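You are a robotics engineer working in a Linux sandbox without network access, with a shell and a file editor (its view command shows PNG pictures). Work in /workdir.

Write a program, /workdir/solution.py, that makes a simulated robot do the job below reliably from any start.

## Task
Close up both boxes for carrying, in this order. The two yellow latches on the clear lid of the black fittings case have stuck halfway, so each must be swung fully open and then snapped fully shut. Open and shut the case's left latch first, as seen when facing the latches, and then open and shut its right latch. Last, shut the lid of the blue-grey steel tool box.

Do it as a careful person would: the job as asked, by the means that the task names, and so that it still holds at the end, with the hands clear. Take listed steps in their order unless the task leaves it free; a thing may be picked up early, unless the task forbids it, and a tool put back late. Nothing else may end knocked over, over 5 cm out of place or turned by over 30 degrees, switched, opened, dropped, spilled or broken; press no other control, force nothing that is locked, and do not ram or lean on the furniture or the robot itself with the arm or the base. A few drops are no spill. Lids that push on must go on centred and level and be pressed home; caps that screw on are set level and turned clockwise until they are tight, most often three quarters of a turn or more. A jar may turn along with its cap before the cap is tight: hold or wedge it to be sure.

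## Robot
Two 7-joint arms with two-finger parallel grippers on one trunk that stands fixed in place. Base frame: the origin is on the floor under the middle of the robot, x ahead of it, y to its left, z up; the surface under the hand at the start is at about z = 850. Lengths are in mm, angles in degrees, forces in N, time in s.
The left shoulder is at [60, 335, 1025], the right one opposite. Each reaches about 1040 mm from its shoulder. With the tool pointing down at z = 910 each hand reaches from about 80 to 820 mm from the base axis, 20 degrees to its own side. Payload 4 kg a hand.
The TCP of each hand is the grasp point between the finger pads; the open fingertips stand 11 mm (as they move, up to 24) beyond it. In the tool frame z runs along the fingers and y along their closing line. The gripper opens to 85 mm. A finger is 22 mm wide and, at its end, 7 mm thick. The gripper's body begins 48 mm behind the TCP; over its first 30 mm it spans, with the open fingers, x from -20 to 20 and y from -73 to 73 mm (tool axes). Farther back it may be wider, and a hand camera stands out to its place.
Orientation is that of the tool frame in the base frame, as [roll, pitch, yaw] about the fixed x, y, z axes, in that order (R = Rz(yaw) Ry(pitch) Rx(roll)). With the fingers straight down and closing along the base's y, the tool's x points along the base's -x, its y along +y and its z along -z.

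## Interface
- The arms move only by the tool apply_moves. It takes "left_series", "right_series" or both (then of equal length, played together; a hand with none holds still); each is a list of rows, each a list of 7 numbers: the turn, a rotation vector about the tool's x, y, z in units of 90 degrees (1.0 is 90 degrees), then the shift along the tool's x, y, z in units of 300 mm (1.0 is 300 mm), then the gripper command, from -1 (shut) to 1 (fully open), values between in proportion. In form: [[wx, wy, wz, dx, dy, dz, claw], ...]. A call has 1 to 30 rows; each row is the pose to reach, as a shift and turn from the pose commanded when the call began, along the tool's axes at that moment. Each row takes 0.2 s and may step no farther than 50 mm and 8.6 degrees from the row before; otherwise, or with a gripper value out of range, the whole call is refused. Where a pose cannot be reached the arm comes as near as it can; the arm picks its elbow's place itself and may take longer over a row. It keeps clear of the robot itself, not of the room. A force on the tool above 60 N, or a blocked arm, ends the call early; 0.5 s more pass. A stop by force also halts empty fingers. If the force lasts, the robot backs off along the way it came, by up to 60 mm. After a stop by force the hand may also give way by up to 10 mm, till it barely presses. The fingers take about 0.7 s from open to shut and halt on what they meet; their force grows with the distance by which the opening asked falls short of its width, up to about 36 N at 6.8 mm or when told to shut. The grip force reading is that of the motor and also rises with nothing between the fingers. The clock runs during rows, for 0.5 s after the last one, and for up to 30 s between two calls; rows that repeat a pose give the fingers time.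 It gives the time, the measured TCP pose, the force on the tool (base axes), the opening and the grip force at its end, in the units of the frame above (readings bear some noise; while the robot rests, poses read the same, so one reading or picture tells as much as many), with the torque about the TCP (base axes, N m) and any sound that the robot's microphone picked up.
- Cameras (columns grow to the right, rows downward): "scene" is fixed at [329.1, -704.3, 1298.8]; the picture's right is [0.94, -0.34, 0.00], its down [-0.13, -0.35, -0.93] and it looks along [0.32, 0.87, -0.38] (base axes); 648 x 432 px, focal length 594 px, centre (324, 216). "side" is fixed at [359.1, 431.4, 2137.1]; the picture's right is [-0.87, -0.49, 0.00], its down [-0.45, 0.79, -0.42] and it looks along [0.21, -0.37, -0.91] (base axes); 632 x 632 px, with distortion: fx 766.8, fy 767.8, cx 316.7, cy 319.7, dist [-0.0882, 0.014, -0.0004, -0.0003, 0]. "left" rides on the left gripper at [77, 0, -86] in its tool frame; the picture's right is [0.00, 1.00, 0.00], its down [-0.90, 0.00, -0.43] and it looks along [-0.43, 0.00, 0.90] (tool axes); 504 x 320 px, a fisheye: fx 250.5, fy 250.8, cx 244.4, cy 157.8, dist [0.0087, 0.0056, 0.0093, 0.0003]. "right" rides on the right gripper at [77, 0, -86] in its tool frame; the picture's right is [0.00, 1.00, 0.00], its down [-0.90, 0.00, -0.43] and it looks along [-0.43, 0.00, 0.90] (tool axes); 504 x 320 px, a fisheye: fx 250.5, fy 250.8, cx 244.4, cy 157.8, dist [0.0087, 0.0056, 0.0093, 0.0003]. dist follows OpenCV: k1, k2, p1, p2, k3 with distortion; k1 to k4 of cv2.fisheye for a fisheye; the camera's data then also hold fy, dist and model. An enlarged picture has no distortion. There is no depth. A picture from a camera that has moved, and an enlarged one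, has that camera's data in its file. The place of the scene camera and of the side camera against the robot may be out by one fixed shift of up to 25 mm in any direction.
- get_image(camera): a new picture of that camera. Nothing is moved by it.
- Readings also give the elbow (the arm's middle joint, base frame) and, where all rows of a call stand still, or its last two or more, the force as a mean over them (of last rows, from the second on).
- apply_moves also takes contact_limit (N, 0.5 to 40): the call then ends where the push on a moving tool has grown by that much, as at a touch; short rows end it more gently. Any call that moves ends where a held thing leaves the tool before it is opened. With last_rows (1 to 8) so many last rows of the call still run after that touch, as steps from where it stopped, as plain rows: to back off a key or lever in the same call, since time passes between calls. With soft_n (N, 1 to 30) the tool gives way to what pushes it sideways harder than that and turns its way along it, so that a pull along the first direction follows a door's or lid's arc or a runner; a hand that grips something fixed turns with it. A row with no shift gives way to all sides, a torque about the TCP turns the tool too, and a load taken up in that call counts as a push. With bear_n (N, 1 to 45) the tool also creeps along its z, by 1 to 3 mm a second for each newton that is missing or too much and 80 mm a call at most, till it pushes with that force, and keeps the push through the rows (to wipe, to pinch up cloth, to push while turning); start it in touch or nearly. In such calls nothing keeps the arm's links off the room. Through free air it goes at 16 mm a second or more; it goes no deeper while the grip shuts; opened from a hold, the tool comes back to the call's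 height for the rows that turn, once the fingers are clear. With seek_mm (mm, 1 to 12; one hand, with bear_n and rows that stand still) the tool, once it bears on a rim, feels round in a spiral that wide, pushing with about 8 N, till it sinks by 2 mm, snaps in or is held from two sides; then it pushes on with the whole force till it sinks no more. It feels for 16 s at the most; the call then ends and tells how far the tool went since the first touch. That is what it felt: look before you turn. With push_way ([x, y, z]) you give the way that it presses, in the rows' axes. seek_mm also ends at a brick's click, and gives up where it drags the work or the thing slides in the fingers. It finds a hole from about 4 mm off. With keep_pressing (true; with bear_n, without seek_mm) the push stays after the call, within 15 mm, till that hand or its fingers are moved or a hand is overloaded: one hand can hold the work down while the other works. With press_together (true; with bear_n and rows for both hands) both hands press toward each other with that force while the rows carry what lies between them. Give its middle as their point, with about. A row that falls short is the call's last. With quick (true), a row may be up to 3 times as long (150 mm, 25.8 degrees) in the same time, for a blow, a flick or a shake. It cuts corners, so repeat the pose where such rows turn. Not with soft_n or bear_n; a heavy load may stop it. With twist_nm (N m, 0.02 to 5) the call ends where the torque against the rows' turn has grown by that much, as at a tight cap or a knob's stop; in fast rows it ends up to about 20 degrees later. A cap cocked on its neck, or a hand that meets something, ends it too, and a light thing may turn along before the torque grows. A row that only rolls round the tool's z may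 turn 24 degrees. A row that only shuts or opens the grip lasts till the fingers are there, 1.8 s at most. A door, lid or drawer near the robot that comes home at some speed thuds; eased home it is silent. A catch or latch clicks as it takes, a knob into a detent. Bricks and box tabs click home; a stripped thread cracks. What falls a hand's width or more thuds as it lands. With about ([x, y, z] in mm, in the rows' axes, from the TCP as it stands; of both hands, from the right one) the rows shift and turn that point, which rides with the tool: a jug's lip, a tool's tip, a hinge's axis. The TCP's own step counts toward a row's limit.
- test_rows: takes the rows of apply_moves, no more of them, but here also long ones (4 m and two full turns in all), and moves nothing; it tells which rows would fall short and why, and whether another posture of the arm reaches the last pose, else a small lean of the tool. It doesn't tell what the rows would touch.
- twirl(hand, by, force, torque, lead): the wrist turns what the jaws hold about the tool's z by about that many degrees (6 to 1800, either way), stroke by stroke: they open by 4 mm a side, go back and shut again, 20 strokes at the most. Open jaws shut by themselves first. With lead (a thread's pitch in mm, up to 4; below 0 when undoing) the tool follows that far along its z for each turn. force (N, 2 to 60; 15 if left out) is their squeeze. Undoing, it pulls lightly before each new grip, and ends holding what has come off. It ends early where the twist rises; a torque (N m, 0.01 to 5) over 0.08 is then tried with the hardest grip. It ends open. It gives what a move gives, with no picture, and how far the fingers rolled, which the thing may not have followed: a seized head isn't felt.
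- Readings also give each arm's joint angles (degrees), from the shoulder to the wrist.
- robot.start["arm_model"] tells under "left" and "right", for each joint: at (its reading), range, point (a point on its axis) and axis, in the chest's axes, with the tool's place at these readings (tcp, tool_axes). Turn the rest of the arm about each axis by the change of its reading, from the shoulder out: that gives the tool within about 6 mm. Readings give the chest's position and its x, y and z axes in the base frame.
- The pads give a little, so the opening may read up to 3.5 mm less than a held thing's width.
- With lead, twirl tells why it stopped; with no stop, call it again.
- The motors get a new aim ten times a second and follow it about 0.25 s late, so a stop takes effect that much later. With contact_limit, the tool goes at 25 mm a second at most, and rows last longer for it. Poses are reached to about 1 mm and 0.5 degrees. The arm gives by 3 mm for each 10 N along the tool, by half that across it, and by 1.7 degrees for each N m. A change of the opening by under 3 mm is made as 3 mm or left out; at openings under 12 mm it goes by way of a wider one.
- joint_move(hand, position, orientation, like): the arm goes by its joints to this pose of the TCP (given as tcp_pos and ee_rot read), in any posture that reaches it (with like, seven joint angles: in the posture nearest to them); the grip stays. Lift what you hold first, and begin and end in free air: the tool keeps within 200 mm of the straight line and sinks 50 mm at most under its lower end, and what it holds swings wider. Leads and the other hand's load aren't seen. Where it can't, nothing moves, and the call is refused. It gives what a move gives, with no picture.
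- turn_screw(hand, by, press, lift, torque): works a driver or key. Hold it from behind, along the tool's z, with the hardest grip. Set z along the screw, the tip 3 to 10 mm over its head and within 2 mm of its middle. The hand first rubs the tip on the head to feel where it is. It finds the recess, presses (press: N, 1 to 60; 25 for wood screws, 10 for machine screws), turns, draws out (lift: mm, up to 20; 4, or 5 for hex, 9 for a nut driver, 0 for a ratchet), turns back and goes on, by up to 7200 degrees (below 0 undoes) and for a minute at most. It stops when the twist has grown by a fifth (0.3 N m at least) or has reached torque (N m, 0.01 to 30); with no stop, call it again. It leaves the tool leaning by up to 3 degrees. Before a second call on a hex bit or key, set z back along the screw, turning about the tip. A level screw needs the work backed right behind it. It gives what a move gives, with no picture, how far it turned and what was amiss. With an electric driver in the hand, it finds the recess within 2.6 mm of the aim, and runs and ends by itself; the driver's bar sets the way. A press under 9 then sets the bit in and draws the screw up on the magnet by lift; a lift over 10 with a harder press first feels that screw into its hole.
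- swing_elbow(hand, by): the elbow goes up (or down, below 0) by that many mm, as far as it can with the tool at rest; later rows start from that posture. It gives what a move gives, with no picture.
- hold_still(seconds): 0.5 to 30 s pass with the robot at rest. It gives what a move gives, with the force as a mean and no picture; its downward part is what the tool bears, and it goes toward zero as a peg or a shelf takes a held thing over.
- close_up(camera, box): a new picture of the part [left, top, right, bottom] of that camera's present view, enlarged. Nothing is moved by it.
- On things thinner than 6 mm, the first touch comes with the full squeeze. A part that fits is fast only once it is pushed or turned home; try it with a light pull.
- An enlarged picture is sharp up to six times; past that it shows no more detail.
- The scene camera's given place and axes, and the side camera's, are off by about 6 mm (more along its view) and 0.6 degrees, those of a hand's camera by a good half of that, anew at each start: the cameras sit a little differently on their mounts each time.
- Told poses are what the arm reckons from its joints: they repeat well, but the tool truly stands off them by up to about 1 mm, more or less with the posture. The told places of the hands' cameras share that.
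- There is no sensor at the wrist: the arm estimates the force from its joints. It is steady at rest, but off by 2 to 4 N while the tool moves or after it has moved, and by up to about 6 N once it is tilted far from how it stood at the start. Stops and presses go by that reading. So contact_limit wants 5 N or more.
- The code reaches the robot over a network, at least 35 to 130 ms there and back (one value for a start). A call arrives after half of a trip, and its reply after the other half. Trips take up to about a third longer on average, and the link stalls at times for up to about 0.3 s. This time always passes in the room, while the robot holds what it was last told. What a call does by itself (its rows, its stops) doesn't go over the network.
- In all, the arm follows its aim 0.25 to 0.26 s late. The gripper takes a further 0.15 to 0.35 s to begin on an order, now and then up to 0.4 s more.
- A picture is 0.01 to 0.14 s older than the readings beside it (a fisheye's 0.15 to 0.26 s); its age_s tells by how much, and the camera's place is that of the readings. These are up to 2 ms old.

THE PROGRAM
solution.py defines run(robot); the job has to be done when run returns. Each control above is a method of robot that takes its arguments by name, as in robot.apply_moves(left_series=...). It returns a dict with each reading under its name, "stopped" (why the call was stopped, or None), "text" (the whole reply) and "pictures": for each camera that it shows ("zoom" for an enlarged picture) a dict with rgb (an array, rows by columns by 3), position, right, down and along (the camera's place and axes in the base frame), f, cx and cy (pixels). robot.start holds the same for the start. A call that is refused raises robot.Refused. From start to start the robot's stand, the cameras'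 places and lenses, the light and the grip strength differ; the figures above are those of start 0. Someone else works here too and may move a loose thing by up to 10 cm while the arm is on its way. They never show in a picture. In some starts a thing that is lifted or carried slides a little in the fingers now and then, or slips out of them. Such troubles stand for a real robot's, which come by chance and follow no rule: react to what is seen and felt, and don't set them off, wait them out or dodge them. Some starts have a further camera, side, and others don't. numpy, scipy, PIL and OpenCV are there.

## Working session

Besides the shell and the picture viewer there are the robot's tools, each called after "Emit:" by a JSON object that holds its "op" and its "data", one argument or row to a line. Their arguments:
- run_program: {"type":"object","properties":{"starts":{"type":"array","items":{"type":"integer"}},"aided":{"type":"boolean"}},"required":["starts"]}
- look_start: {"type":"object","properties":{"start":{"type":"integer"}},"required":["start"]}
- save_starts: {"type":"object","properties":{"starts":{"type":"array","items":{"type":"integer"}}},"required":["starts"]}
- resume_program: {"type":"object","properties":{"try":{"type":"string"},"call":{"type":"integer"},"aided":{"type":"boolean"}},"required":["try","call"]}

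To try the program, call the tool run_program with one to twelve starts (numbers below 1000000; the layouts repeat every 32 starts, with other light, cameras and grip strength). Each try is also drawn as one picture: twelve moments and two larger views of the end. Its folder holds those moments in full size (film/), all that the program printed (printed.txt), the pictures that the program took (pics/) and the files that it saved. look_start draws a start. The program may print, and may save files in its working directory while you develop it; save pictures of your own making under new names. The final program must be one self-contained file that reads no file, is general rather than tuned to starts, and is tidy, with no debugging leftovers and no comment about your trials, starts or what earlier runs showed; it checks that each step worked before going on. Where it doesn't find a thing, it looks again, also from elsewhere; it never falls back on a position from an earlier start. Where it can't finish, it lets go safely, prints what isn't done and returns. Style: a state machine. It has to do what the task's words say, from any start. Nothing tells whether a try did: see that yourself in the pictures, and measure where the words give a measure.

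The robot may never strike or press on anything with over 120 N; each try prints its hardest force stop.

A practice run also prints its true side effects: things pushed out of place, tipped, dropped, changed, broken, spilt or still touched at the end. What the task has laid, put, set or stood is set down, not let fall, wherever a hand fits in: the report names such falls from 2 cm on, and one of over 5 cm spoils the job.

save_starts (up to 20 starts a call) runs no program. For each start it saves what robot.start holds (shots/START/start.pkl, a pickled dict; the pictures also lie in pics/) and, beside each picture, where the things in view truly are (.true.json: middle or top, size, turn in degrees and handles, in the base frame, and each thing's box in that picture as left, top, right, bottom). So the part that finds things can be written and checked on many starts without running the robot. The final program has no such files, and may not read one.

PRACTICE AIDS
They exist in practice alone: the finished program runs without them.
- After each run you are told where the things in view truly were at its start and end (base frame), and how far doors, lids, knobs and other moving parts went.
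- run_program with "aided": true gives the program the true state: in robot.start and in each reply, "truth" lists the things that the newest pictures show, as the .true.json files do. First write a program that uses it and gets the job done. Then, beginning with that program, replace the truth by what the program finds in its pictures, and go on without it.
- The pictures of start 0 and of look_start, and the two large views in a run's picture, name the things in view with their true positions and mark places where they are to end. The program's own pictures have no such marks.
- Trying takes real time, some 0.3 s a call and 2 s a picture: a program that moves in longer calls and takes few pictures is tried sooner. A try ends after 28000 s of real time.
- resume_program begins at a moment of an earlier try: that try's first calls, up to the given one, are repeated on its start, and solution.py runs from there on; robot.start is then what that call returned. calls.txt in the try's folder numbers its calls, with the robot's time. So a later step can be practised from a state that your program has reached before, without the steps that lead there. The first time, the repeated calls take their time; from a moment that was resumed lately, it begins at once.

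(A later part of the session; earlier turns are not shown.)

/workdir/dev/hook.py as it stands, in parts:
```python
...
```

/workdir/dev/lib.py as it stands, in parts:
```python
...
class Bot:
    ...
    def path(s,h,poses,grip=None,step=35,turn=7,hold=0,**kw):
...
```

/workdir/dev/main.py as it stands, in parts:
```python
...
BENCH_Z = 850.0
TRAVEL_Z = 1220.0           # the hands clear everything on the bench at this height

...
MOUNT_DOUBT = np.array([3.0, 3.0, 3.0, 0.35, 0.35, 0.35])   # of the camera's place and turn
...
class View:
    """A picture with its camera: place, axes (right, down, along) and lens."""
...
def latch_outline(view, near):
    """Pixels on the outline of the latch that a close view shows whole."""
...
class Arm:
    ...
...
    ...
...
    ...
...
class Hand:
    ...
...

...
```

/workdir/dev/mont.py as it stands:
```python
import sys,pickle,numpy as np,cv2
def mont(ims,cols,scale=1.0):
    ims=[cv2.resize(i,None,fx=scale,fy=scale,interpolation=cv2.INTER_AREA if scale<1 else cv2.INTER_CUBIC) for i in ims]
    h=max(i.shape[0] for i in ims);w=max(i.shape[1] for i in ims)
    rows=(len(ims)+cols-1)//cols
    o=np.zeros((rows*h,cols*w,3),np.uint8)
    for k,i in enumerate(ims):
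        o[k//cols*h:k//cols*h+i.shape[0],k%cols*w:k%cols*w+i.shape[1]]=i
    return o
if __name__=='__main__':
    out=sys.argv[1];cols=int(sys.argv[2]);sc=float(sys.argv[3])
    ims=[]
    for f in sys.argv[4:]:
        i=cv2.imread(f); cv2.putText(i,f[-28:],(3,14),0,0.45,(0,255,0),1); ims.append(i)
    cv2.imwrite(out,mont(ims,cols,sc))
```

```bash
    return [lid_pose(box, angle, slant) for angle in np.linspace(box.angle, min(box.angle, 4.0), 30)]


# ---------------------------------------------------------------- the arms

class Arm:
    """An arm's kinematics, to choose postures that stay clear of its limits."""

    def __init__(self, start, name):
        model = start["arm_model"][name]
        chest, origin = np.array(start["chest axes"]), np.array(start["chest position"])
        self.rest, self.range = np.array(model["at"]), np.array(model["range"])
        self.points = np.array(model["point"]) @ chest + origin
        self.axes = unit(np.array(model["axis"])) @ chest
        self.tool = np.array(model["tcp"]) @ chest + origin, (np.array(model["tool_axes"]) @ chest).T
        self.side = np.sign(self.points[1, 1])

    def forward(self, joints):
        """The tool's pose, and a point on each joint's axis with that axis."""
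        spin, shift, points, axes = np.eye(3), np.zeros(3), [], []
        turns = turn(self.axes, (joints - self.rest)[:, None])
        for joint_turn, point, axis in zip(turns, self.points, self.axes):
            points.append(spin @ point + shift)
            axes.append(spin @ axis)
            spin, shift = spin @ joint_turn, shift + spin @ (point - joint_turn @ point)
        return (spin @ self.tool[0] + shift, spin @ self.tool[1]), np.array(points), np.array(axes)

    def solve(self, joints, pose, rounds):
        for _ in range(rounds):
            tool, points, axes = self.forward(joints)
            error = np.append((pose[0] - tool[0]) / 300.0, Rotation.from_matrix(pose[1] @ tool[1].T).as_rotvec())
            if np.abs(error).max() < 1e-3:
                return joints
            jacobian = np.hstack([np.cross(axes, tool[0] - points) / 300.0, axes]).T
            step = np.degrees(jacobian.T @ np.linalg.solve(jacobian @ jacobian.T + 1e-3 * np.eye(6), error))
            joints = joints + step * min(1.0, 20.0 / np.abs(step).max())
        return None

    def ease(self, joints):
        """Above 0 where the joints are off their stops and singularities, and the elbow is up on its own side."""
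        _, points, axes = self.forward(joints)
        jacobian = np.hstack([np.cross(axes, points[5] - points) / 300.0, axes])
        room = np.minimum(joints - self.range[:, 0], self.range[:, 1] - joints)
        ahead, aside, height = points[3] * [1.0, self.side, 1.0]
        elbow = min(ahead + 100.0, aside - 150.0, 720.0 - aside, height - 1120.0)
        return min(room[0::2].min() / 2, room[1::2].min() * 2, elbow / 5,
                   np.linalg.svd(jacobian, compute_uv=False)[-1] * 150.0)

    def ease_along(self, joints, poses):
        """The least ease on the way through the poses."""
        least = np.inf
        for pose in in_steps(self.forward(joints)[0], poses, 25.0, 6.0):
            joints = self.solve(joints, pose, 12)
            if joints is None:
                return -np.inf
            least = min(least, self.ease(joints))
            if least < 0.0:
                break
        return least

    def best_posture(self, poses):
        """The joints at the first pose from which the others are most easily followed, with that ease."""
        wrist = backed(poses[0], 310.0)[0] - self.points[1]
        bearing = np.degrees(np.arctan2(-self.side * wrist[1], wrist[0]))
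        postures = []
        for swivel, roll, bend in itertools.product((0.0, 20.0, 45.0, -20.0), (0.0, 80.0, -80.0), (50.0, -50.0)):
            joints = self.solve(np.array([bearing - 1.5 * swivel, 25.0, -swivel, 100.0, roll, bend, -roll]),
                                poses[0], 40)
            if joints is not None:
                joints = (joints + 180.0) % 360.0 - 180.0
                if all(np.abs(joints - other).max() > 12.0 for other in postures):
                    postures.append(joints)
        return max(((self.ease_along(joints, poses), joints) for joints in postures),
                   key=lambda entry: entry[0], default=(-np.inf, None))


class Hand:
    """Moves one hand, and looks with its camera."""

    EASY, POSSIBLE = 10.0, 2.0

    def __init__(self, robot, name):
        self.robot, self.name = robot, name
        self.arm = Arm(robot.start, name)
        self.reply = robot.start
        self.target = self.pose
        self.opening = float(np.clip(self.width, 0.0, FULL_OPENING))
        self.clicked = False
        self.lens = None
        self.mount, self.mount_weight = np.zeros(6), np.diag(1.0 / MOUNT_DOUBT)

    def reading(self, key):
        return np.array(self.reply[f"{self.name}_{key}"], float)

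    @property
    def pose(self):
        return self.reading("tcp_pos"), Rotation.from_euler("xyz", self.reading("ee_rot"), degrees=True).as_matrix()

    @property
    def width(self):
        return float(self.reading("width"))

    def push(self, poses, step=40.0, step_angle=7.0, rest=0, touch=None):
        """Go through the poses; False if a touch or anything else ended the move early."""
        steps = in_steps(self.target, poses, step, step_angle)
        steps += steps[-1:] * rest
        limit = {} if touch is None else {"contact_limit": touch}
        for first in range(0, len(steps), 30):
            part = steps[first:first + 30]
            at, axes = self.target
            rows = [[*(Rotation.from_matrix(axes.T @ turned).as_rotvec() / (np.pi / 2)).tolist(),
                     *((point - at) @ axes / 300.0).tolist(), 2.0 * self.opening / FULL_OPENING - 1.0]
                    for point, turned in part]
            self.reply = self.robot.apply_moves(**{f"{self.name}_series": rows}, **limit)
            self.clicked |= "click" in str(self.reply.get("heard", ""))
            if self.reply["stopped"]:
                self.target = self.pose
                return False
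            self.target = part[-1]
        return True

    def move(self, poses, **how):
        """Go through free air, and check that the hand arrives."""
        unhindered = self.push(poses, **how)
        distance, angle = gap(self.pose, poses[-1])
        if not unhindered or distance > 6.0 or angle > 3.0:
            self.target = self.pose
            raise Trouble(f"the {self.name} hand did not get through")

    def trim(self, pose):
        """Take out what the hand still stands off a pose."""
        for _ in range(2):
            if gap(self.pose, pose)[0] > 0.8:
                self.push([(self.target[0] + pose[0] - self.pose[0], self.target[1])], rest=1)

    def grip(self, opening):
        self.opening = opening
        self.push([self.target], rest=5)

    def rise(self):
        if self.target[0][2] < TRAVEL_Z - 20.0:
            self.push([raised(self.target, TRAVEL_Z)])
            self.target = self.pose

    def can_follow(self, poses, ease):
        return self.arm.ease_along(self.reading("joint angles"), poses) >= ease

    def take_posture(self, pose, joints):
        """Change posture high above the bench."""
        self.rise()
        angles = Rotation.from_matrix(pose[1]).as_euler("xyz", degrees=True)
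        try:
            self.reply = self.robot.joint_move(hand=self.name, position=pose[0].tolist(),
                                               orientation=angles.tolist(), like=joints.tolist())
        except self.robot.Refused as refusal:
            raise Trouble(f"the {self.name} arm cannot change its posture ({refusal})") from refusal
        self.target = self.pose
        if self.reply["stopped"] or gap(self.pose, pose)[0] > 10.0:
            raise Trouble(f"the {self.name} arm was stopped while changing its posture")

    def prepare(self, paths):
        """Choose the first path that is easily followed, in another posture if need be; gives its index."""
        for index, path in enumerate(paths):
            if self.can_follow(path, self.EASY):
                return index
        plans = [self.arm.best_posture([raised(path[0], TRAVEL_Z), *path]) for path in paths]
        index = max(range(len(paths)), key=lambda i: min(plans[i][0], 2 * self.EASY))
        if plans[index][0] < self.POSSIBLE:
            raise Trouble(f"it is out of the {self.name} arm's reach")
        self.take_posture(raised(paths[index][0], TRAVEL_Z), plans[index][1])
        return index

    def travel(self, pose):
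        """Go to a pose above the bench's things by way of the travelling height."""
        self.rise()
        path = [raised(pose, TRAVEL_Z), pose]
        self.prepare([path])
        self.move(path, rest=2)

    def look(self):
        self.lens = View.of(self.robot.get_image(camera=self.name)["pictures"][self.name])
        return self.lens

    def look_closely(self, point, radius):
        """An enlarged picture of what lies within the radius round a point."""
        at, axes = self.pose
        camera = replace(self.lens or self.look(), position=at + axes @ CAMERA_AT, axes=CAMERA_AXES @ axes.T)
        pixel, half = camera.corrected(self.mount).project(point), radius / camera.mm_per_pixel(point)
        box = np.clip([pixel - half, pixel + half], 0, camera.rgb.shape[1::-1]).astype(int)
        reply = self.robot.close_up(camera=self.name, box=box.ravel().tolist())
        return View.of(reply["pictures"]["zoom"])

    def look_round(self, wanted, point, radius):
        """Enlarged pictures of a point from each of the wanted views that the arm can reach."""
        views = []
        for choices in wanted:
            pose = next((pose for pose in choices if self.can_follow([pose], self.POSSIBLE)), None)
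            if pose is not None:
                self.move([pose], rest=2)
                views.append(self.look_closely(point, radius))
        if len(views) < 2:
            raise Trouble(f"the {self.name} hand cannot get enough views")
        return views


# ---------------------------------------------------------------- the job

class Job:
    """The state machine. Each state does one step and names the next state."""

    LATCH_OPEN, LATCH_SHUT, LID_SHUT = LATCH_TRAVEL - 4.0, 3.5, 1.5     # angles that count as done
    VISITS = {"open_latch": 4, "shut_latch": 4, "lower_lid": 4}         # for each part; other states 12
    PINCH_DIPS, PUSH_DIPS, LID_SLANTS = (50.0, 42.0, 60.0, 34.0, 70.0), (60.0, 66.0, 52.0), (45.0, 55.0, 35.0)

    def __init__(self, robot):
        self.robot = robot
        self.hands = {name: Hand(robot, name) for name in ("left", "right")}
        self.hand = None
        self.to_do = [("left", "open"), ("left", "shut"), ("right", "open"), ("right", "shut"), ("lid", "shut")]
        self.latches, self.box = {}, None
        self.visits = Counter()

    @property
    def part(self):
        return self.to_do[0][0]

    def run(self):
        state = "clear_hands"
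        while self.to_do:
            self.visits[state, self.part] += 1
            if self.visits[state, self.part] > self.VISITS.get(state, 12):
                break
            try:
                state = getattr(self, state)()
            except (Trouble, self.robot.Refused) as trouble:
                print(f"{state.replace('_', ' ')}: {trouble}")
                self.let_go()
                state = "clear_hands"
        for hand in self.hands.values():
            self.park(hand)
        for part, goal in self.to_do:
            print("Not done:", goal, "the", "tool box's lid" if part == "lid" else f"{part} latch")
        if not self.to_do:
            print("Both latches were swung open and snapped shut, and the tool box's lid is shut.")

    def let_go(self):
        """Loosen the working hand's grip and draw it back along its fingers."""
        hand = self.hand
        if hand is not None and hand.target[0][2] < BENCH_Z + 280.0:
            if hand.opening == 0.0 and hand.width > 3.0:
                hand.grip(min(hand.width + 14.0, FULL_OPENING))
            hand.push([backed(hand.target, 50.0)], step=15.0)

    def park(self, hand):
        try:
            hand.travel((np.array([470.0, 370.0 * hand.arm.side, TRAVEL_Z]), aim(0.0, 50.0)))
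        except (Trouble, self.robot.Refused) as trouble:
            print(f"parking: {trouble}")

    def work_with(self, name):
        """Make this the working hand, with the other one out of its way."""
        if self.hand not in (None, self.hands[name]):
            self.park(self.hand)
        self.hand = self.hands[name]
        return self.hand

    def survey(self, hand, lookouts, find):
        """Look from one place after another, beginning with a new one each time, until find succeeds."""
        first = self.visits["survey", self.part] % len(lookouts)
        self.visits["survey", self.part] += 1
        hand.rise()
        hand.opening = FULL_OPENING
        for x, y, dip in lookouts[first:] + lookouts[:first]:
            hand.travel((np.array([x, y, TRAVEL_Z]), aim(0.0, dip)))
            found = find(hand.look())
            if found is not None:
                return found
        raise Trouble("it was not seen from any side")

    # The states.

    def clear_hands(self):
        for hand in self.hands.values():
            if hand is self.hand:
                hand.rise()
            else:
                self.park(hand)
        return "find_box" if self.part == "lid" else "find_case"

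    def find_case(self):
        hand = self.work_with("right")
        lookouts = [(470.0, -220.0, 50.0), (420.0, -120.0, 50.0), (520.0, -320.0, 45.0), (520.0, -50.0, 40.0)]
        self.latches = self.survey(hand, lookouts, lambda view: find_latch_pair(view.corrected(hand.mount)))
        return "go_to_latch"

    def go_to_latch(self):
        latch = self.latches[self.part]
        paths = [opening_path(replace(latch, angle=LATCH_TRAVEL / 2), dip)[::5] for dip in self.PINCH_DIPS]
        ease = {name: min(Hand.EASY, max(self.hands[name].arm.best_posture(path)[0] for path in paths))
                for name in ("right", "left")}
        self.work_with(max(ease, key=ease.get)).travel(latch_views(latch)[0][-1])
        return "measure_latch"

    def measure_latch(self):
        hand, latch = self.hand, self.latches[self.part]
        hand.opening = FULL_OPENING
        hand.prepare([[latch_views(latch)[0][-1]]])
        views = hand.look_round(latch_views(latch), latch.point(LATCH_MIDDLE), 48.0)
        latch = self.latches[self.part] = fit_latch(hand, views, latch)
        if self.to_do[0][1] == "open":
            if latch.angle < self.LATCH_OPEN:
                return "open_latch"
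            self.to_do.pop(0)
        if latch.angle > self.LATCH_SHUT:
            return "shut_latch"
        self.to_do.pop(0)
        return "find_box" if self.part == "lid" else "find_case"

    def come_to_latch(self, paths, opening):
        """Bring the fingers to the start of one of the paths, and see that the latch has not moved."""
        hand, latch = self.hand, self.latches[self.part]
        ways_in = [[raised(backed(path[0], 25.0), latch.hinge[2] + 70.0), backed(path[0], 25.0)] for path in paths]
        index = hand.prepare([way_in + path for way_in, path in zip(ways_in, paths)])
        hand.opening = opening
        hand.move(ways_in[index][:1], rest=3)
        hand.move(ways_in[index][1:], rest=2, touch=12.0)
        hand.trim(ways_in[index][1])
        if not latch_is_there(hand.look_closely(latch.point(LATCH_MIDDLE), 40.0).corrected(hand.mount), latch):
            raise Trouble("the latch has moved")
        return paths[index]

    def leave_latch(self):
        clear = backed(self.hand.target, 35.0)
        self.hand.push([clear, raised(clear, self.latches[self.part].hinge[2] + 75.0)], step=20.0)

    def open_latch(self):
        hand = self.hand
        path = self.come_to_latch([opening_path(self.latches[self.part], dip) for dip in self.PINCH_DIPS], 56.0)
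        hand.move(path[:1], step=4.0, rest=1, touch=9.0)
        hand.trim(path[0])
        hand.grip(0.0)
        if not 20.0 < hand.width < 46.0:
            raise Trouble("the fingers missed the latch")
        hand.push(path[1:], rest=2, touch=25.0)
        hand.grip(58.0)
        self.leave_latch()
        return "measure_latch"

    def shut_latch(self):
        hand, latch = self.hand, self.latches[self.part]
        path = self.come_to_latch([closing_path(latch, dip) for dip in self.PUSH_DIPS], 0.0)
        hand.clicked = False
        hand.push(path, step=4.0, touch=20.0)
        press = -0.6 * latch.outward - 0.8 * UP     # bearing down on the lip keeps the case from sliding
        for _ in range(12):
            if hand.clicked or np.linalg.norm(hand.reading("force")) > 45.0:
                break
            if not hand.push([(hand.target[0] + 2.0 * press, hand.target[1])]):
                break
        self.leave_latch()
        return "measure_latch"

    def find_box(self):
        hand = self.work_with("left")
        lookouts = [(500.0, 180.0, 42.0), (480.0, 290.0, 45.0), (500.0, 60.0, 42.0), (420.0, 200.0, 50.0)]
        self.box = self.survey(hand, lookouts, lambda view: find_tool_box(hand, view))
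        return "measure_box"

    def measure_box(self):
        hand = self.hand
        hand.opening = FULL_OPENING
        hand.travel(box_views(self.box)[0][-1])
        views = hand.look_round(box_views(self.box), self.box.point([0.0, 50.0, 50.0], 0.0), 240.0)
        self.box = fit_tool_box(hand, views, self.box)
        if self.box.angle > self.LID_SHUT:
            return "lower_lid"
        self.to_do.pop(0)
        return "done"

    def lower_lid(self):
        hand, box = self.hand, self.box
        paths = [lid_path(box, slant) for slant in self.LID_SLANTS]
        ways_in = [[raised(backed(path[0], 55.0), box.hinge[2] + 270.0), backed(path[0], 55.0)] for path in paths]
        index = hand.prepare([way_in + path for way_in, path in zip(ways_in, paths)])
        path, (above, before) = paths[index], ways_in[index]
        hand.opening = 30.0
        hand.move([above], rest=2)
        hand.move([before], rest=2, touch=12.0)
        hand.trim(before)
        if not box_is_there(hand.look().corrected(hand.mount), box):
            raise Trouble("the tool box has moved")
        hand.move(path[:1], step=4.0, rest=1, touch=9.0)
        hand.trim(path[0])
        hand.grip(0.0)
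        if not 2.0 < hand.width < 14.0:
            raise Trouble("the fingers missed the handle")
        if not hand.push(path[1:], touch=30.0):
            raise Trouble("the lid did not come down with the hand")
        hand.push([lid_pose(box, -4.0, self.LID_SLANTS[index])], step=1.0, touch=12.0)
        hand.grip(22.0)
        hand.push([backed(hand.target, 50.0)], step=15.0)
        return "measure_box"


def run(robot):
    Job(robot).run()
E
cat > dev/hook.py <<'E'


# ======== practice wrapper ========
import pickle as _pk, time as _time
np.set_printoptions(precision=1, suppress=True, linewidth=200)
_S={'truth':{}, 'n':0, 't':0}
class _Spy:
    def __init__(s,r): s._r=r; s.start=r.start; s.Refused=r.Refused
    def __getattr__(s,k):
        f=getattr(s._r,k)
        def g(**kw):
            o=f(**kw); _S['t']=o.get('t',_S['t'])
            if o.get('pictures'):
                for t in o.get('truth',[]): _S['truth'][t['name']]=t
            if o.get('stopped') or o.get('heard'): print('   [%s %s] %s | %s'%(k,o.get('t'),(o.get('stopped') or '')[:110],o.get('heard')))
            return o
        return g
def _save(kind,**kw):
    _S['n']+=1; _pk.dump(dict(kw,truth=dict(_S['truth'])),open('D%02d_%s.pkl'%(_S['n'],kind),'wb'))
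def _v(v): return dict(v.__dict__)
def _terr(o):
    c=[t for t in _S['truth'].values() if 'pivot' in t and ('latch' in t['name'] or 'lid' in t['name'])]
    if not c: return ''
    t=min(c,key=lambda t:np.linalg.norm(t['pivot']-o.hinge)); return 'ERR %s true %.1f'%(o.hinge-t['pivot'],t['now'])
def _wrap_fit(name):
    f=globals()[name]
    def g(hand,views,rough):
        _save(name,views=[_v(v) for v in views],rough=dict(rough.__dict__),hand=hand.name); t0=_time.process_time()
        o=f(hand,views,rough); print('  ',name,hand.name,len(views),o.hinge,'hd %.1f ang %.1f'%(o.heading,o.angle),_terr(o),'mount',hand.mount[:3],'rough off',rough.hinge-o.hinge,'cpu %.0f'%(_time.process_time()-t0)); return o
    globals()[name]=g
_wrap_fit('fit_latch'); _wrap_fit('fit_tool_box')
def _wrap_there(name):
    f=globals()[name]
    def g(view,o):
        _save(name,views=[_v(view)],obj=dict(o.__dict__)); return f(view,o)
    globals()[name]=g
_wrap_there('latch_is_there'); _wrap_there('box_is_there')
_flp=find_latch_pair
def find_latch_pair(view):
    _save('pair',views=[_v(view)]); return _flp(view)
_ftb=find_tool_box
def find_tool_box(hand,view):
    _save('findbox',views=[_v(view)]); return _ftb(hand,view)
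_push=Hand.push
def _p(self,poses,**kw):
    o=_push(self,poses,**kw); F=self.reading('force')
    if np.linalg.norm(F)>7 or (self.opening==0 and self.width>1): print('     push t%.0f'%_S['t'],self.pose[0],'off',self.pose[0]-self.target[0],'F',F,'w',self.width)
    return o
Hand.push=_p
_tp=Hand.take_posture
def _t(self,pose,j): print('     posture',self.name,pose[0],j.round()); return _tp(self,pose,j)
Hand.take_posture=_t
for _n in 'clear_hands find_case go_to_latch measure_latch open_latch shut_latch find_box measure_box lower_lid'.split():
    def _mk(n,f):
        def g(self): print(n,self.part,'t',_S['t']); return f(self)
        return g
    setattr(Job,_n,_mk(_n,getattr(Job,_n)))
def run(robot):
    Job(_Spy(robot)).run()
E
cat dev/main.py dev/hook.py > solution.py; python3 -c "import ast;ast.parse(open('solution.py').read())"
cat > dev/t3.py <<'E'
import sys,pickle,time; sys.path.insert(0,'dev')
from main import *
np.set_printoptions(precision=1, suppress=True, linewidth=200)
class H:
    def __init__(s): s.mount=np.zeros(6); s.mount_weight=np.diag(1/MOUNT_DOUBT)
ld=lambda r,n: View.of(pickle.load(open(f'runs/{r}_start0/{n}.pkl','rb')))
print(find_latch_pair(ld('008','d1')))
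t=time.time(); h=H(); b=find_tool_box(h,ld('008','d0')); print(b,time.time()-t)
t=time.time(); print(fit_tool_box(h,[ld('008',n) for n in ('d2','d3','d5')],b),h.mount,time.time()-t)
t=time.time(); h=H(); print(fit_latch(h,[ld('004',n) for n in ('a1','a2')],Latch(np.array([655,0,925.]),-10,40)),h.mount,time.time()-t)
E
python3 dev/t3.py
```

```text
{'left': Latch(hinge=array([643.3,  -3.9, 925. ]), heading=np.float64(-10.70618398837823), angle=40.0), 'right': Latch(hinge=array([ 639.6, -302.5,  925. ]), heading=np.float64(9.29381601162177), angle=40.0)}
ToolBox(hinge=array([776.3, 332.8, 908.7]), heading=np.float64(1.8536300241553074), angle=np.float64(105.50176757508066)) 2.8879218101501465
ToolBox(hinge=array([776.3, 332. , 913.5]), heading=np.float64(1.4850422985706773), angle=np.float64(104.94613900312677)) [ 0.4 -0.3 -2.4 -0.1 -0.3  0.1] 0.7931411266326904
Latch(hinge=array([648.1,   2.4, 924.8]), heading=np.float64(-11.138475658487536), angle=np.float64(39.844351851759946)) [-3.7 -2.6  1.  -0.2  0.3 -0.1] 1.7860925197601318
```

Emit:
{"op": "run_program", "data": {
  "starts": [0],
  "aided": true
}}

```text
start 0: the program ran to its end; ended at 526 s after 204 calls; force stops 0; side effects: none; picture: runs/009_start0/film.png
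truly, at the start (base frame, mm): left case latch middle [638.0, 4.0, 919.0], turned to 40.0 degrees (shut 0.0, open 80.0); right case latch middle [636.0, -300.0, 919.0], turned to 40.0 degrees (shut 0.0, open 80.0); tool box lid middle [774.0, 360.0, 1018.0], turned to 105.0 degrees (shut 0.0, open 105.0); 22x18x22 mm reducing tee middle [708.0, 50.0, 889.0], turned -169.0 degrees; 22x15x22 mm reducing tee middle [689.0, -18.0, 893.0], turned -128.0 degrees; cardboard strip middle [624.0, -42.0, 851.0], turned -77.0 degrees; 22 mm equal tee middle [697.0, 13.0, 871.0], turned -88.0 degrees; pliers middle [736.0, 207.0, 862.0], turned 2.0 degrees; marker pen middle [730.0, 159.0, 863.0], turned 2.0 degrees; 22x15x18 mm reducing tee middle [731.0, -12.0, 878.0], turned -90.0 degrees; 15x18x22 mm reducing tee middle [697.0, -41.0, 866.0], turned 96.0 degrees; stop end middle [616.0, 433.0, 873.0], turned 30.0 degrees; 18 mm equal elbow middle [781.0, 60.0, 881.0], turned -1.0 degrees; 22x15x22 mm reducing tee middle [717.0, -86.0, 884.0], turned -69.0 degrees; steel tool box middle [780.0, 229.0, 883.0], turned -88.0 degrees; 15 mm equal elbow middle [781.0, 48.0, 862.0], turned -19.0 degrees
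truly, at the end (base frame, mm): left case latch middle [636.0, 4.0, 928.0], turned to 79.7 degrees (shut 0.0, open 80.0); right case latch middle [636.0, -300.0, 919.0], turned to 39.9 degrees (shut 0.0, open 80.0); tool box lid middle [774.0, 360.0, 1018.0], turned to 105.0 degrees (shut 0.0, open 105.0); stop end middle [616.0, 433.0, 873.0], turned 30.0 degrees; stop end middle [613.0, 471.0, 873.0], turned -10.0 degrees; 22 mm equal cross middle [703.0, -339.0, 889.0], turned -74.0 degrees; stop end middle [616.0, 509.0, 873.0], turned -50.0 degrees; stop end tray middle [615.0, 490.0, 858.0], turned -88.0 degrees; 22x18 mm reducing cross middle [707.0, -259.0, 891.0], turned -125.0 degrees; stop end middle [613.0, 547.0, 873.0], turned -90.0 degrees; 22x18 mm reducing cross middle [709.0, -340.0, 865.0], turned -43.0 degrees; crimp button middle [756.0, 510.0, 926.0], slid to -0.0 (shut 0.0, open 3.0); pipe stub middle [615.0, 640.0, 913.0], turned -135.0 degrees; 22x18 mm reducing cross middle [703.0, -269.0, 867.0], turned -52.0 degrees
truly, parts that move: left case latch turns from 0 (shut) to 80 (open) degrees: 40 at the start, 40 to 79.7 on the way, 79.7 at the end; right case latch turns from 0 (shut) to 80 (open) degrees: 40 at the start, 39.9 to 40 on the way, 39.9 at the end; tool box lid turns from 0 (shut) to 105 (open) degrees: 105 at the start, 105 to 105 on the way, 105 at the end; crimp button slides from 0 (shut) to 3 (open) mm: -0 at the start, -0 to -0 on the way, -0 at the end
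eft t 195.4
measure_latch left t 199.7
measure latch: the views of the latch do not agree
clear_hands left t 211.9
find_case left t 214.9
     posture right [ 470. -220. 1220.] [ 64. -13.  27.  98.  32.  63. -43.]
go_to_latch left t 220.8
     posture right [ 582.2   15.2 1220. ] [  30.   39.  -53.   34. -117. -102.  119.]
measure_latch left t 234.3
measure latch: the views of the latch do not agree
clear_hands left t 246.2
find_case left t 249.2
     posture right [ 420. -120. 1220.] [ 92.  -9.  32.  95.  40.  74. -64.]
go_to_latch left t 266.1
     posture right [ 581.7   16.5 1220. ] [  30.   39.  -53.   34. -117. -102.  119.]
measure_latch left t 281.6
measure latch: the views of the latch do not agree
clear_hands left t 293.0
find_case left t 296.1
     posture right [ 520. -320. 1220.] [ 46. -14.  33. 101.  21.  47. -20.]
go_to_latch left t 307.5
     posture right [ 585.1   18.6 1220. ] [  32.   40.  -52.   32. -117. -103.  120.]
measure_latch left t 322.8
measure latch: the views of the latch do not agree
clear_hands left t 334.3
find_case left t 337.6
     posture right [ 520.  -50. 1220.] [  2.  13. -62.  87.  60.  68. -75.]
go_to_latch left t 356.2
measure_latch left t 360.5
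measure latch: the views of the latch do not agree
clear_hands left t 372.6
find_case left t 375.7
     posture right [ 470. -220. 1220.] [ 64. -13.  27.  98.  32.  63. -43.]
go_to_latch left t 381.4
     posture right [ 582.3   17.8 1220. ] [  31.   40.  -53.   34. -117. -102.  119.]
measure_latch left t 396.3
measure latch: the views of the latch do not agree
clear_hands left t 408.2
find_case left t 411.4
     posture right [ 420. -120. 1220.] [ 92.  -9.  32.  95.  40.  74. -64.]
go_to_latch left t 426.0
     posture right [ 581.8   17.  1220. ] [  31.   40.  -53.   34. -117. -102.  119.]
measure_latch left t 441.7
measure latch: the views of the latch do not agree
clear_hands left t 453.8
find_case left t 456.9
     posture right [ 520. -320. 1220.] [ 46. -14.  33. 101.  21.  47. -20.]
go_to_latch left t 470.1
     posture right [ 583.9   22.3 1220. ] [  32.   41.  -52.   31. -116. -103.  120.]
measure_latch left t 484.0
measure latch: the views of the latch do not agree
clear_hands left t 496.1
find_case left t 499.6
     posture right [ 520.  -50. 1220.] [  2.  13. -62.  87.  60.  68. -75.]
go_to_latch left t 514.9
Not done: open the left latch
Not done: shut the left latch
Not done: open the right latch
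Not done: shut the right latch
Not done: shut the tool box's lid
```

```bash
cd /workdir; head -24 runs/009_start0/printed.txt; cat > dev/show.py <<'E'
import sys,pickle,time; sys.path.insert(0,'dev')
from main import *
from mont import mont
np.set_printoptions(precision=1, suppress=True, linewidth=200)
class H:
    def __init__(s): s.mount=np.zeros(6); s.mount_weight=np.diag(1/MOUNT_DOUBT)
def load(f):
    d=pickle.load(open(f,'rb')); d['views']=[View(**v) for v in d['views']]; return d
if __name__=='__main__':
    ims=[]
    for f in sys.argv[3:]:
        d=load(f)
        for v in d['views']:
            im=v.rgb[...,::-1].copy()
            if 'fit_latch' in f:
                try:
                    for u in latch_outline(v,d['rough']['hinge']): cv2.circle(im,tuple(int(a) for a in u),2,(255,0,0),-1)
                except Trouble as e: print(e)
            ims.append(im)
    cv2.imwrite('dev/m1.png',mont(ims,int(sys.argv[1]),float(sys.argv[2])))
E
ls runs/009_start0/D0*; python3 dev/show.py 4 0.7 runs/009_start0/D02_fit_latch.pkl runs/009_start0/D04_fit_latch.pkl
```

```text
clear_hands left t 0
     posture right [ 470. -370. 1220.] [-48. -15. -24.  99. -24.  59.  28.]
find_case left t 16.0
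go_to_latch left t 17.9
     posture right [ 578.5    8.  1220. ] [  28.   38.  -53.   37. -118. -102.  118.]
measure_latch left t 31.5
   fit_latch right 4 [646.6   1.6 924.9] hd -10.7 ang 38.8 ERR [-3.4 -0.4 -0.1] true 40.0 mount [-3.7 -2.1  0.5] rough off [-3.6 -5.6  0.1] cpu 3
open_latch left t 39.9
     posture right [ 592.8   11.8 1220. ] [  27.   35.  -53.   49. -113.  -93.  110.]
     push t60 [608.5   9.4 914.8] off [ 1.3  0.7 -0.3] F [ 0.2 -0.1  0.4] w 40.0
     push t64 [613.4   8.3 945.2] off [ 0.2  0.4 -0.9] F [-2.4  2.5  2.7] w 40.0
measure_latch left t 68.9
measure latch: the views of the latch do not agree
clear_hands left t 82.8
find_case left t 85.8
     posture right [ 420. -120. 1220.] [ 92.  -9.  32.  95.  40.  74. -64.]
go_to_latch left t 101.9
     posture right [ 580.2   16.2 1220. ] [  30.   39.  -53.   35. -117. -102.  119.]
measure_latch left t 120.3
measure latch: the views of the latch do not agree
clear_hands left t 133.6
find_case left t 136.6
     posture right [ 520. -320. 1220.] [ 46. -14.  33. 101.  21.  47. -20.]
go_to_latch left t 149.9
runs/009_start0/D01_pair.pkl
runs/009_start0/D02_fit_latch.pkl
runs/009_start0/D03_latch_is_there.pkl
runs/009_start0/D04_fit_latch.pkl
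runs/009_start0/D05_pair.pkl
runs/009_start0/D06_fit_latch.pkl
runs/009_start0/D07_pair.pkl
runs/009_start0/D08_fit_latch.pkl
runs/009_start0/D09_pair.pkl
```

View /workdir/dev/m1.png

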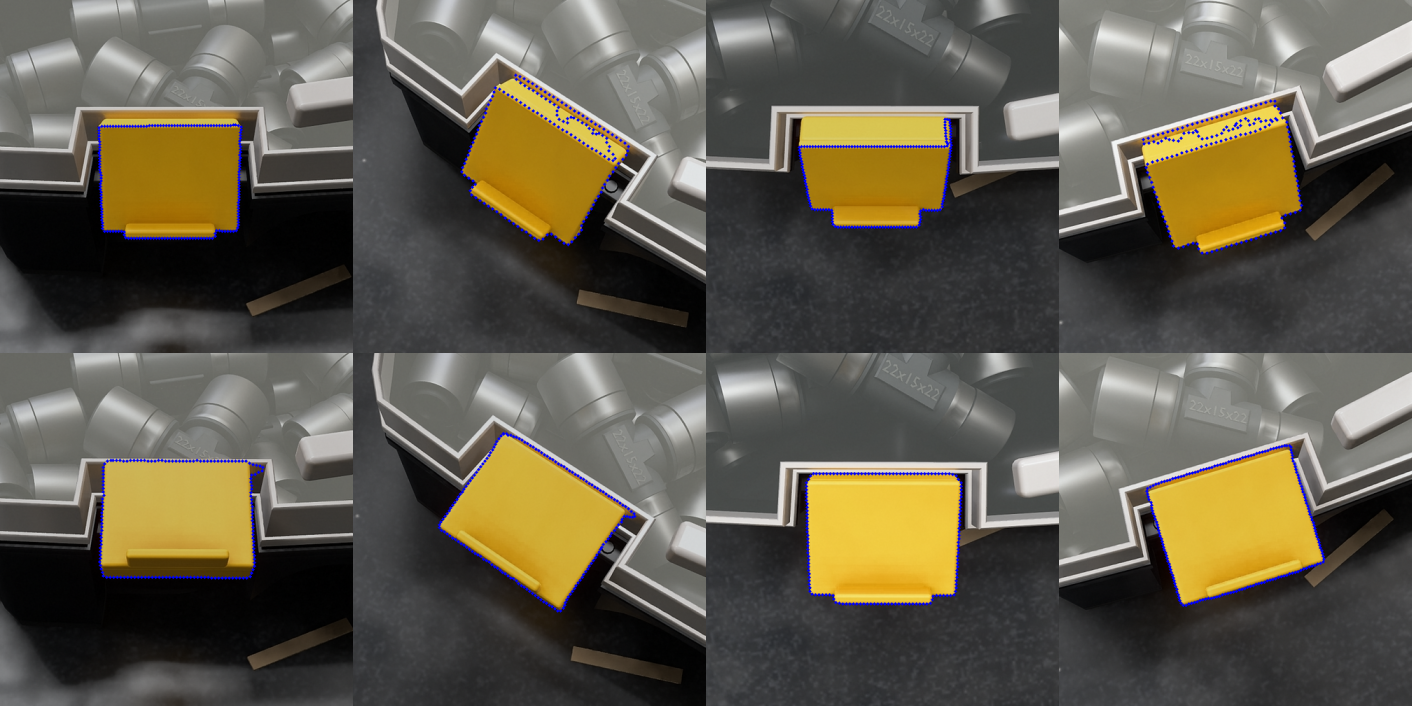

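```bash
cd /workdir; python3 - <<'E'
s=open('dev/main.py').read()
s=s.replace("TRAVEL_Z = 1220.0 ","TRAVEL_Z = 1200.0 ")
s=s.replace("aside - 150.0, 720.0","aside - 60.0, 720.0")
s=s.replace('''    def best_posture(self, poses):
        """The joints at the first pose from which the others are most easily followed, with that ease."""''','''    def best_posture(self, poses, near):
        """Joints at the first pose, not far from near, from which the others are easily followed, with that ease."""''')
s=s.replace('''        return max(((self.ease_along(joints, poses), joints) for joints in postures),
                   key=lambda entry: entry[0], default=(-np.inf, None))''','''        return max(((self.ease_along(joints, poses), joints) for joints in postures), default=(-np.inf, None),
                   key=lambda entry: min(entry[0], 22.0) - 0.015 * np.abs(entry[1] - near).sum())''')
s=s.replace('''    def take_posture(self''','''    def best_posture(self, poses):
        return self.arm.best_posture(poses, self.reading("joint angles"))

    def take_posture(self''')
s=s.replace("plans = [self.arm.best_posture(","plans = [self.best_posture(")
s=s.replace("self.hands[name].arm.best_posture(path)","self.hands[name].best_posture(path)")
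open('dev/main.py','w').write(s)
E
cat > dev/cheat.py <<'E'
def _cheat(name,cls):
    def g(hand,views,rough):
        _save(name,views=[_v(v) for v in views],rough=dict(rough.__dict__),hand=hand.name)
        c=[t for t in _S['truth'].values() if 'pivot' in t and ('latch' in t['name'] or 'lid' in t['name'])]
        t=min(c,key=lambda t:np.linalg.norm(t['pivot']-rough.hinge)); a=t['axis']
        hd=np.degrees(np.arctan2(-a[0],a[1])) if cls is Latch else np.degrees(np.arctan2(-a[1],-a[0]))
        print('   truth',t['pivot'],t['now'],'%.1f'%hd); return cls(np.array(t['pivot']),hd,t['now'])
    globals()[name]=g
_cheat('fit_latch',Latch); _cheat('fit_tool_box',ToolBox)
for _n in ('latch_is_there','box_is_there'):
    def _mk(f): return lambda v,o: (f(v,o),True)[1]
    globals()[_n]=_mk(globals()[_n])
E
cat dev/main.py dev/hook.py dev/cheat.py > solution.py
```

```text
(no output)
```

Emit:
{"op": "run_program", "data": {
  "starts": [2],
  "aided": true
}}

```text
start 2: the program ran to its end; ended at 264 s after 142 calls; force stops 0; side effects: none; picture: runs/010_start2/film.png
truly, at the start (base frame, mm): left case latch middle [538.0, -46.0, 919.0], turned to 40.0 degrees (shut 0.0, open 80.0); right case latch middle [536.0, -349.0, 919.0], turned to 40.0 degrees (shut 0.0, open 80.0); tool box lid middle [674.0, 310.0, 1018.0], turned to 105.0 degrees (shut 0.0, open 105.0); 22x18 mm reducing cross middle [607.0, -309.0, 891.0], turned -126.0 degrees; cardboard strip middle [524.0, -92.0, 851.0], turned -77.0 degrees; 18x22x22 mm reducing tee middle [619.0, -248.0, 865.0], turned -103.0 degrees; 22x18 mm reducing cross middle [603.0, -319.0, 868.0], turned -52.0 degrees; 22x15x22 mm reducing tee middle [617.0, -135.0, 884.0], turned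 -69.0 degrees; 22 mm equal cross middle [603.0, -388.0, 889.0], turned -73.0 degrees; 22x15x22 mm reducing tee middle [589.0, -68.0, 893.0], turned -128.0 degrees; 22 mm straight coupling middle [664.0, -270.0, 885.0], turned -90.0 degrees; 15x22x15 mm reducing tee middle [621.0, -144.0, 864.0], turned -93.0 degrees; 22x18x22 mm reducing tee middle [608.0, 0.0, 889.0], turned -169.0 degrees; 15x18x22 mm reducing tee middle [597.0, -91.0, 866.0], turned 96.0 degrees; 22x18 mm reducing cross middle [609.0, -390.0, 865.0], turned -43.0 degrees; 18 mm straight coupling middle [589.0, 13.0, 863.0], turned -161.0 degrees
truly, at the end (base frame, mm): left case latch middle [547.0, -48.0, 913.0], turned to -0.0 degrees (shut 0.0, open 80.0); right case latch middle [547.0, -349.0, 913.0], turned to -0.0 degrees (shut 0.0, open 80.0); tool box lid middle [678.0, 177.0, 918.0], turned to -0.0 degrees (shut 0.0, open 105.0); stop end middle [516.0, 383.0, 873.0], turned 30.0 degrees; stop end middle [513.0, 421.0, 873.0], turned -10.0 degrees; 22 mm equal cross middle [607.0, -389.0, 889.0], turned -74.0 degrees; crimp button middle [656.0, 460.0, 926.0], slid to -0.0 (shut 0.0, open 3.0); 22x18 mm reducing cross middle [611.0, -309.0, 890.0], turned -125.0 degrees; stop end middle [516.0, 459.0, 873.0], turned -50.0 degrees; stop end tray middle [515.0, 440.0, 858.0], turned -88.0 degrees; stop end middle [513.0, 497.0, 873.0], turned -90.0 degrees; 22x18 mm reducing cross middle [608.0, -319.0, 867.0], turned -51.0 degrees; 22x18 mm reducing cross middle [613.0, -390.0, 865.0], turned -43.0 degrees; right crimper jaw middle [710.0, 492.0, 938.0], slid to 0.0 (shut 0.0, open 15.0); 18x22x22 mm reducing tee middle [622.0, -248.0, 865.0], turned -102.0 degrees; 22 mm straight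 coupling middle [667.0, -270.0, 885.0], turned -90.0 degrees
truly, parts that move: left case latch turns from 0 (shut) to 80 (open) degrees: 40 at the start, -0 to 80 on the way, -0 at the end; right case latch turns from 0 (shut) to 80 (open) degrees: 40 at the start, -0 to 80 on the way, -0 at the end; tool box lid turns from 0 (shut) to 105 (open) degrees: 105 at the start, -0 to 105 on the way, -0 at the end; crimp button slides from 0 (shut) to 3 (open) mm: -0 at the start, -0 to -0 on the way, -0 at the end; right crimper jaw slides from 0 (shut) to 15 (open) mm: 0 at the start, 0 to 0 on the way, 0 at the end; left crimper jaw slides from 0 (shut) to 15 (open) mm: 0 at the start, 0 to 0 on the way, 0 at the end; crimper power switch turns from 0 (shut) to 60 (open) degrees: 0 at the start, 0 to 0 on the way, 0 at the end
15. -30.  76.  46.  79. -75.]
     push t56 [511.9 -41.2 915. ] off [-0.2  0.8  0.7] F [ 0.8  3.1 -3.8] w 40.1
     push t60 [516.  -41.9 945.2] off [-0.2 -0.1 -0.4] F [-0.4 -2.2 -5.7] w 40.1
measure_latch left t 63.1
   truth [550.0, -48.0, 925.0] 79.8 -10.4
shut_latch left t 73.7
     push t87 [519.3 -41.3 919.2] off [-2.8  1.6  3. ] F [-6.9 -0.7  3.3] w 0.0
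     push t88 [519.6 -41.3 919. ] off [-3.7  1.8  4.4] F [-8.4 -1.7  7. ] w 0.0
   [apply_moves 88.7]  | click
     push t89 [521.6 -41.1 917.7] off [-2.9  2.2  4.7] F [-6.9  0.9  6.6] w 0.0
measure_latch left t 90.3
   truth [550.0, -48.0, 925.0] -0.0 -10.4
find_case right t 100.0
go_to_latch right t 104.7
     posture right [ 477.9 -356.4 1200. ] [17. -7. 23. 92. -5. 66. 16.]
measure_latch right t 113.2
   truth [548.0, -347.0, 925.0] 39.7 9.7
open_latch right t 122.8
     push t135 [ 511.9 -353.9  915.9] off [ 0.1  0.  -0.4] F [ 0.8  2.5 -1.8] w 40.1
     push t139 [ 516.  -353.   943.6] off [-0.6 -0.6 -1.4] F [ 1.  -1.5 -2.2] w 40.1
measure_latch right t 142.7
   truth [548.0, -347.0, 925.0] 79.9 9.7
shut_latch right t 153.1
     push t166 [ 517.2 -352.3  919.6] off [-1.7 -0.3  1.8] F [-5.3 -0.9  7.6] w 0.0
     push t167 [ 517.4 -352.4  919.4] off [-2.7 -0.6  3.2] F [-8.1 -0.1  9.6] w 0.0
     push t168 [ 517.7 -352.3  919.3] off [-3.5 -0.7  4.7] F [-10.3  -0.6  11.9] w 0.0
     push t168 [ 518.3 -352.5  919.1] off [-4.1 -1.1  6.1] F [-11.8  -0.7  16.1] w 0.0
     push t169 [ 520.2 -352.7  918.9] off [-3.4 -1.5  7.5] F [-13.2  -2.5  15.7] w 0.0
   [apply_moves 170.1]  | click
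     push t170 [ 522.3 -352.5  916.8] off [-2.5 -1.5  7. ] F [-12.   -2.3  16.9] w 0.0
measure_latch right t 171.7
   truth [552.0, -348.0, 925.0] -0.0 10.4
find_box lid t 181.4
     posture right [ 470. -370. 1200.] [-82. -22. -42. 102. -43.  65.  46.]
     posture left [ 500.  180. 1200.] [ 14.  -7. -18. 103.  31.  45. -47.]
measure_box lid t 202.8
   truth [677.0, 281.0, 917.0] 105.0 1.7
lower_lid lid t 216.2
     push t235 [ 624.4  344.7 1009.5] off [0.7 0.3 1.8] F [ 3.8 -2.8  0.3] w 7.9
     push t243 [628.9 186.3 963.1] off [-0.1  1.2  0.7] F [-1.6  0.3 -4.8] w 7.9
   [apply_moves 246.7] stopped in row 15 (left hand): the force on the tool changed by as much as was asked; the commanded pose now l | thud
     push t247 [629.1 183.3 957.8] off [0. 0. 0.] F [ 0.   1.9 -2.7] w 7.9
measure_box lid t 250.1
   truth [677.0, 281.0, 917.0] -0.0 1.7
Both latches were swung open and snapped shut, and the tool box's lid is shut.
```

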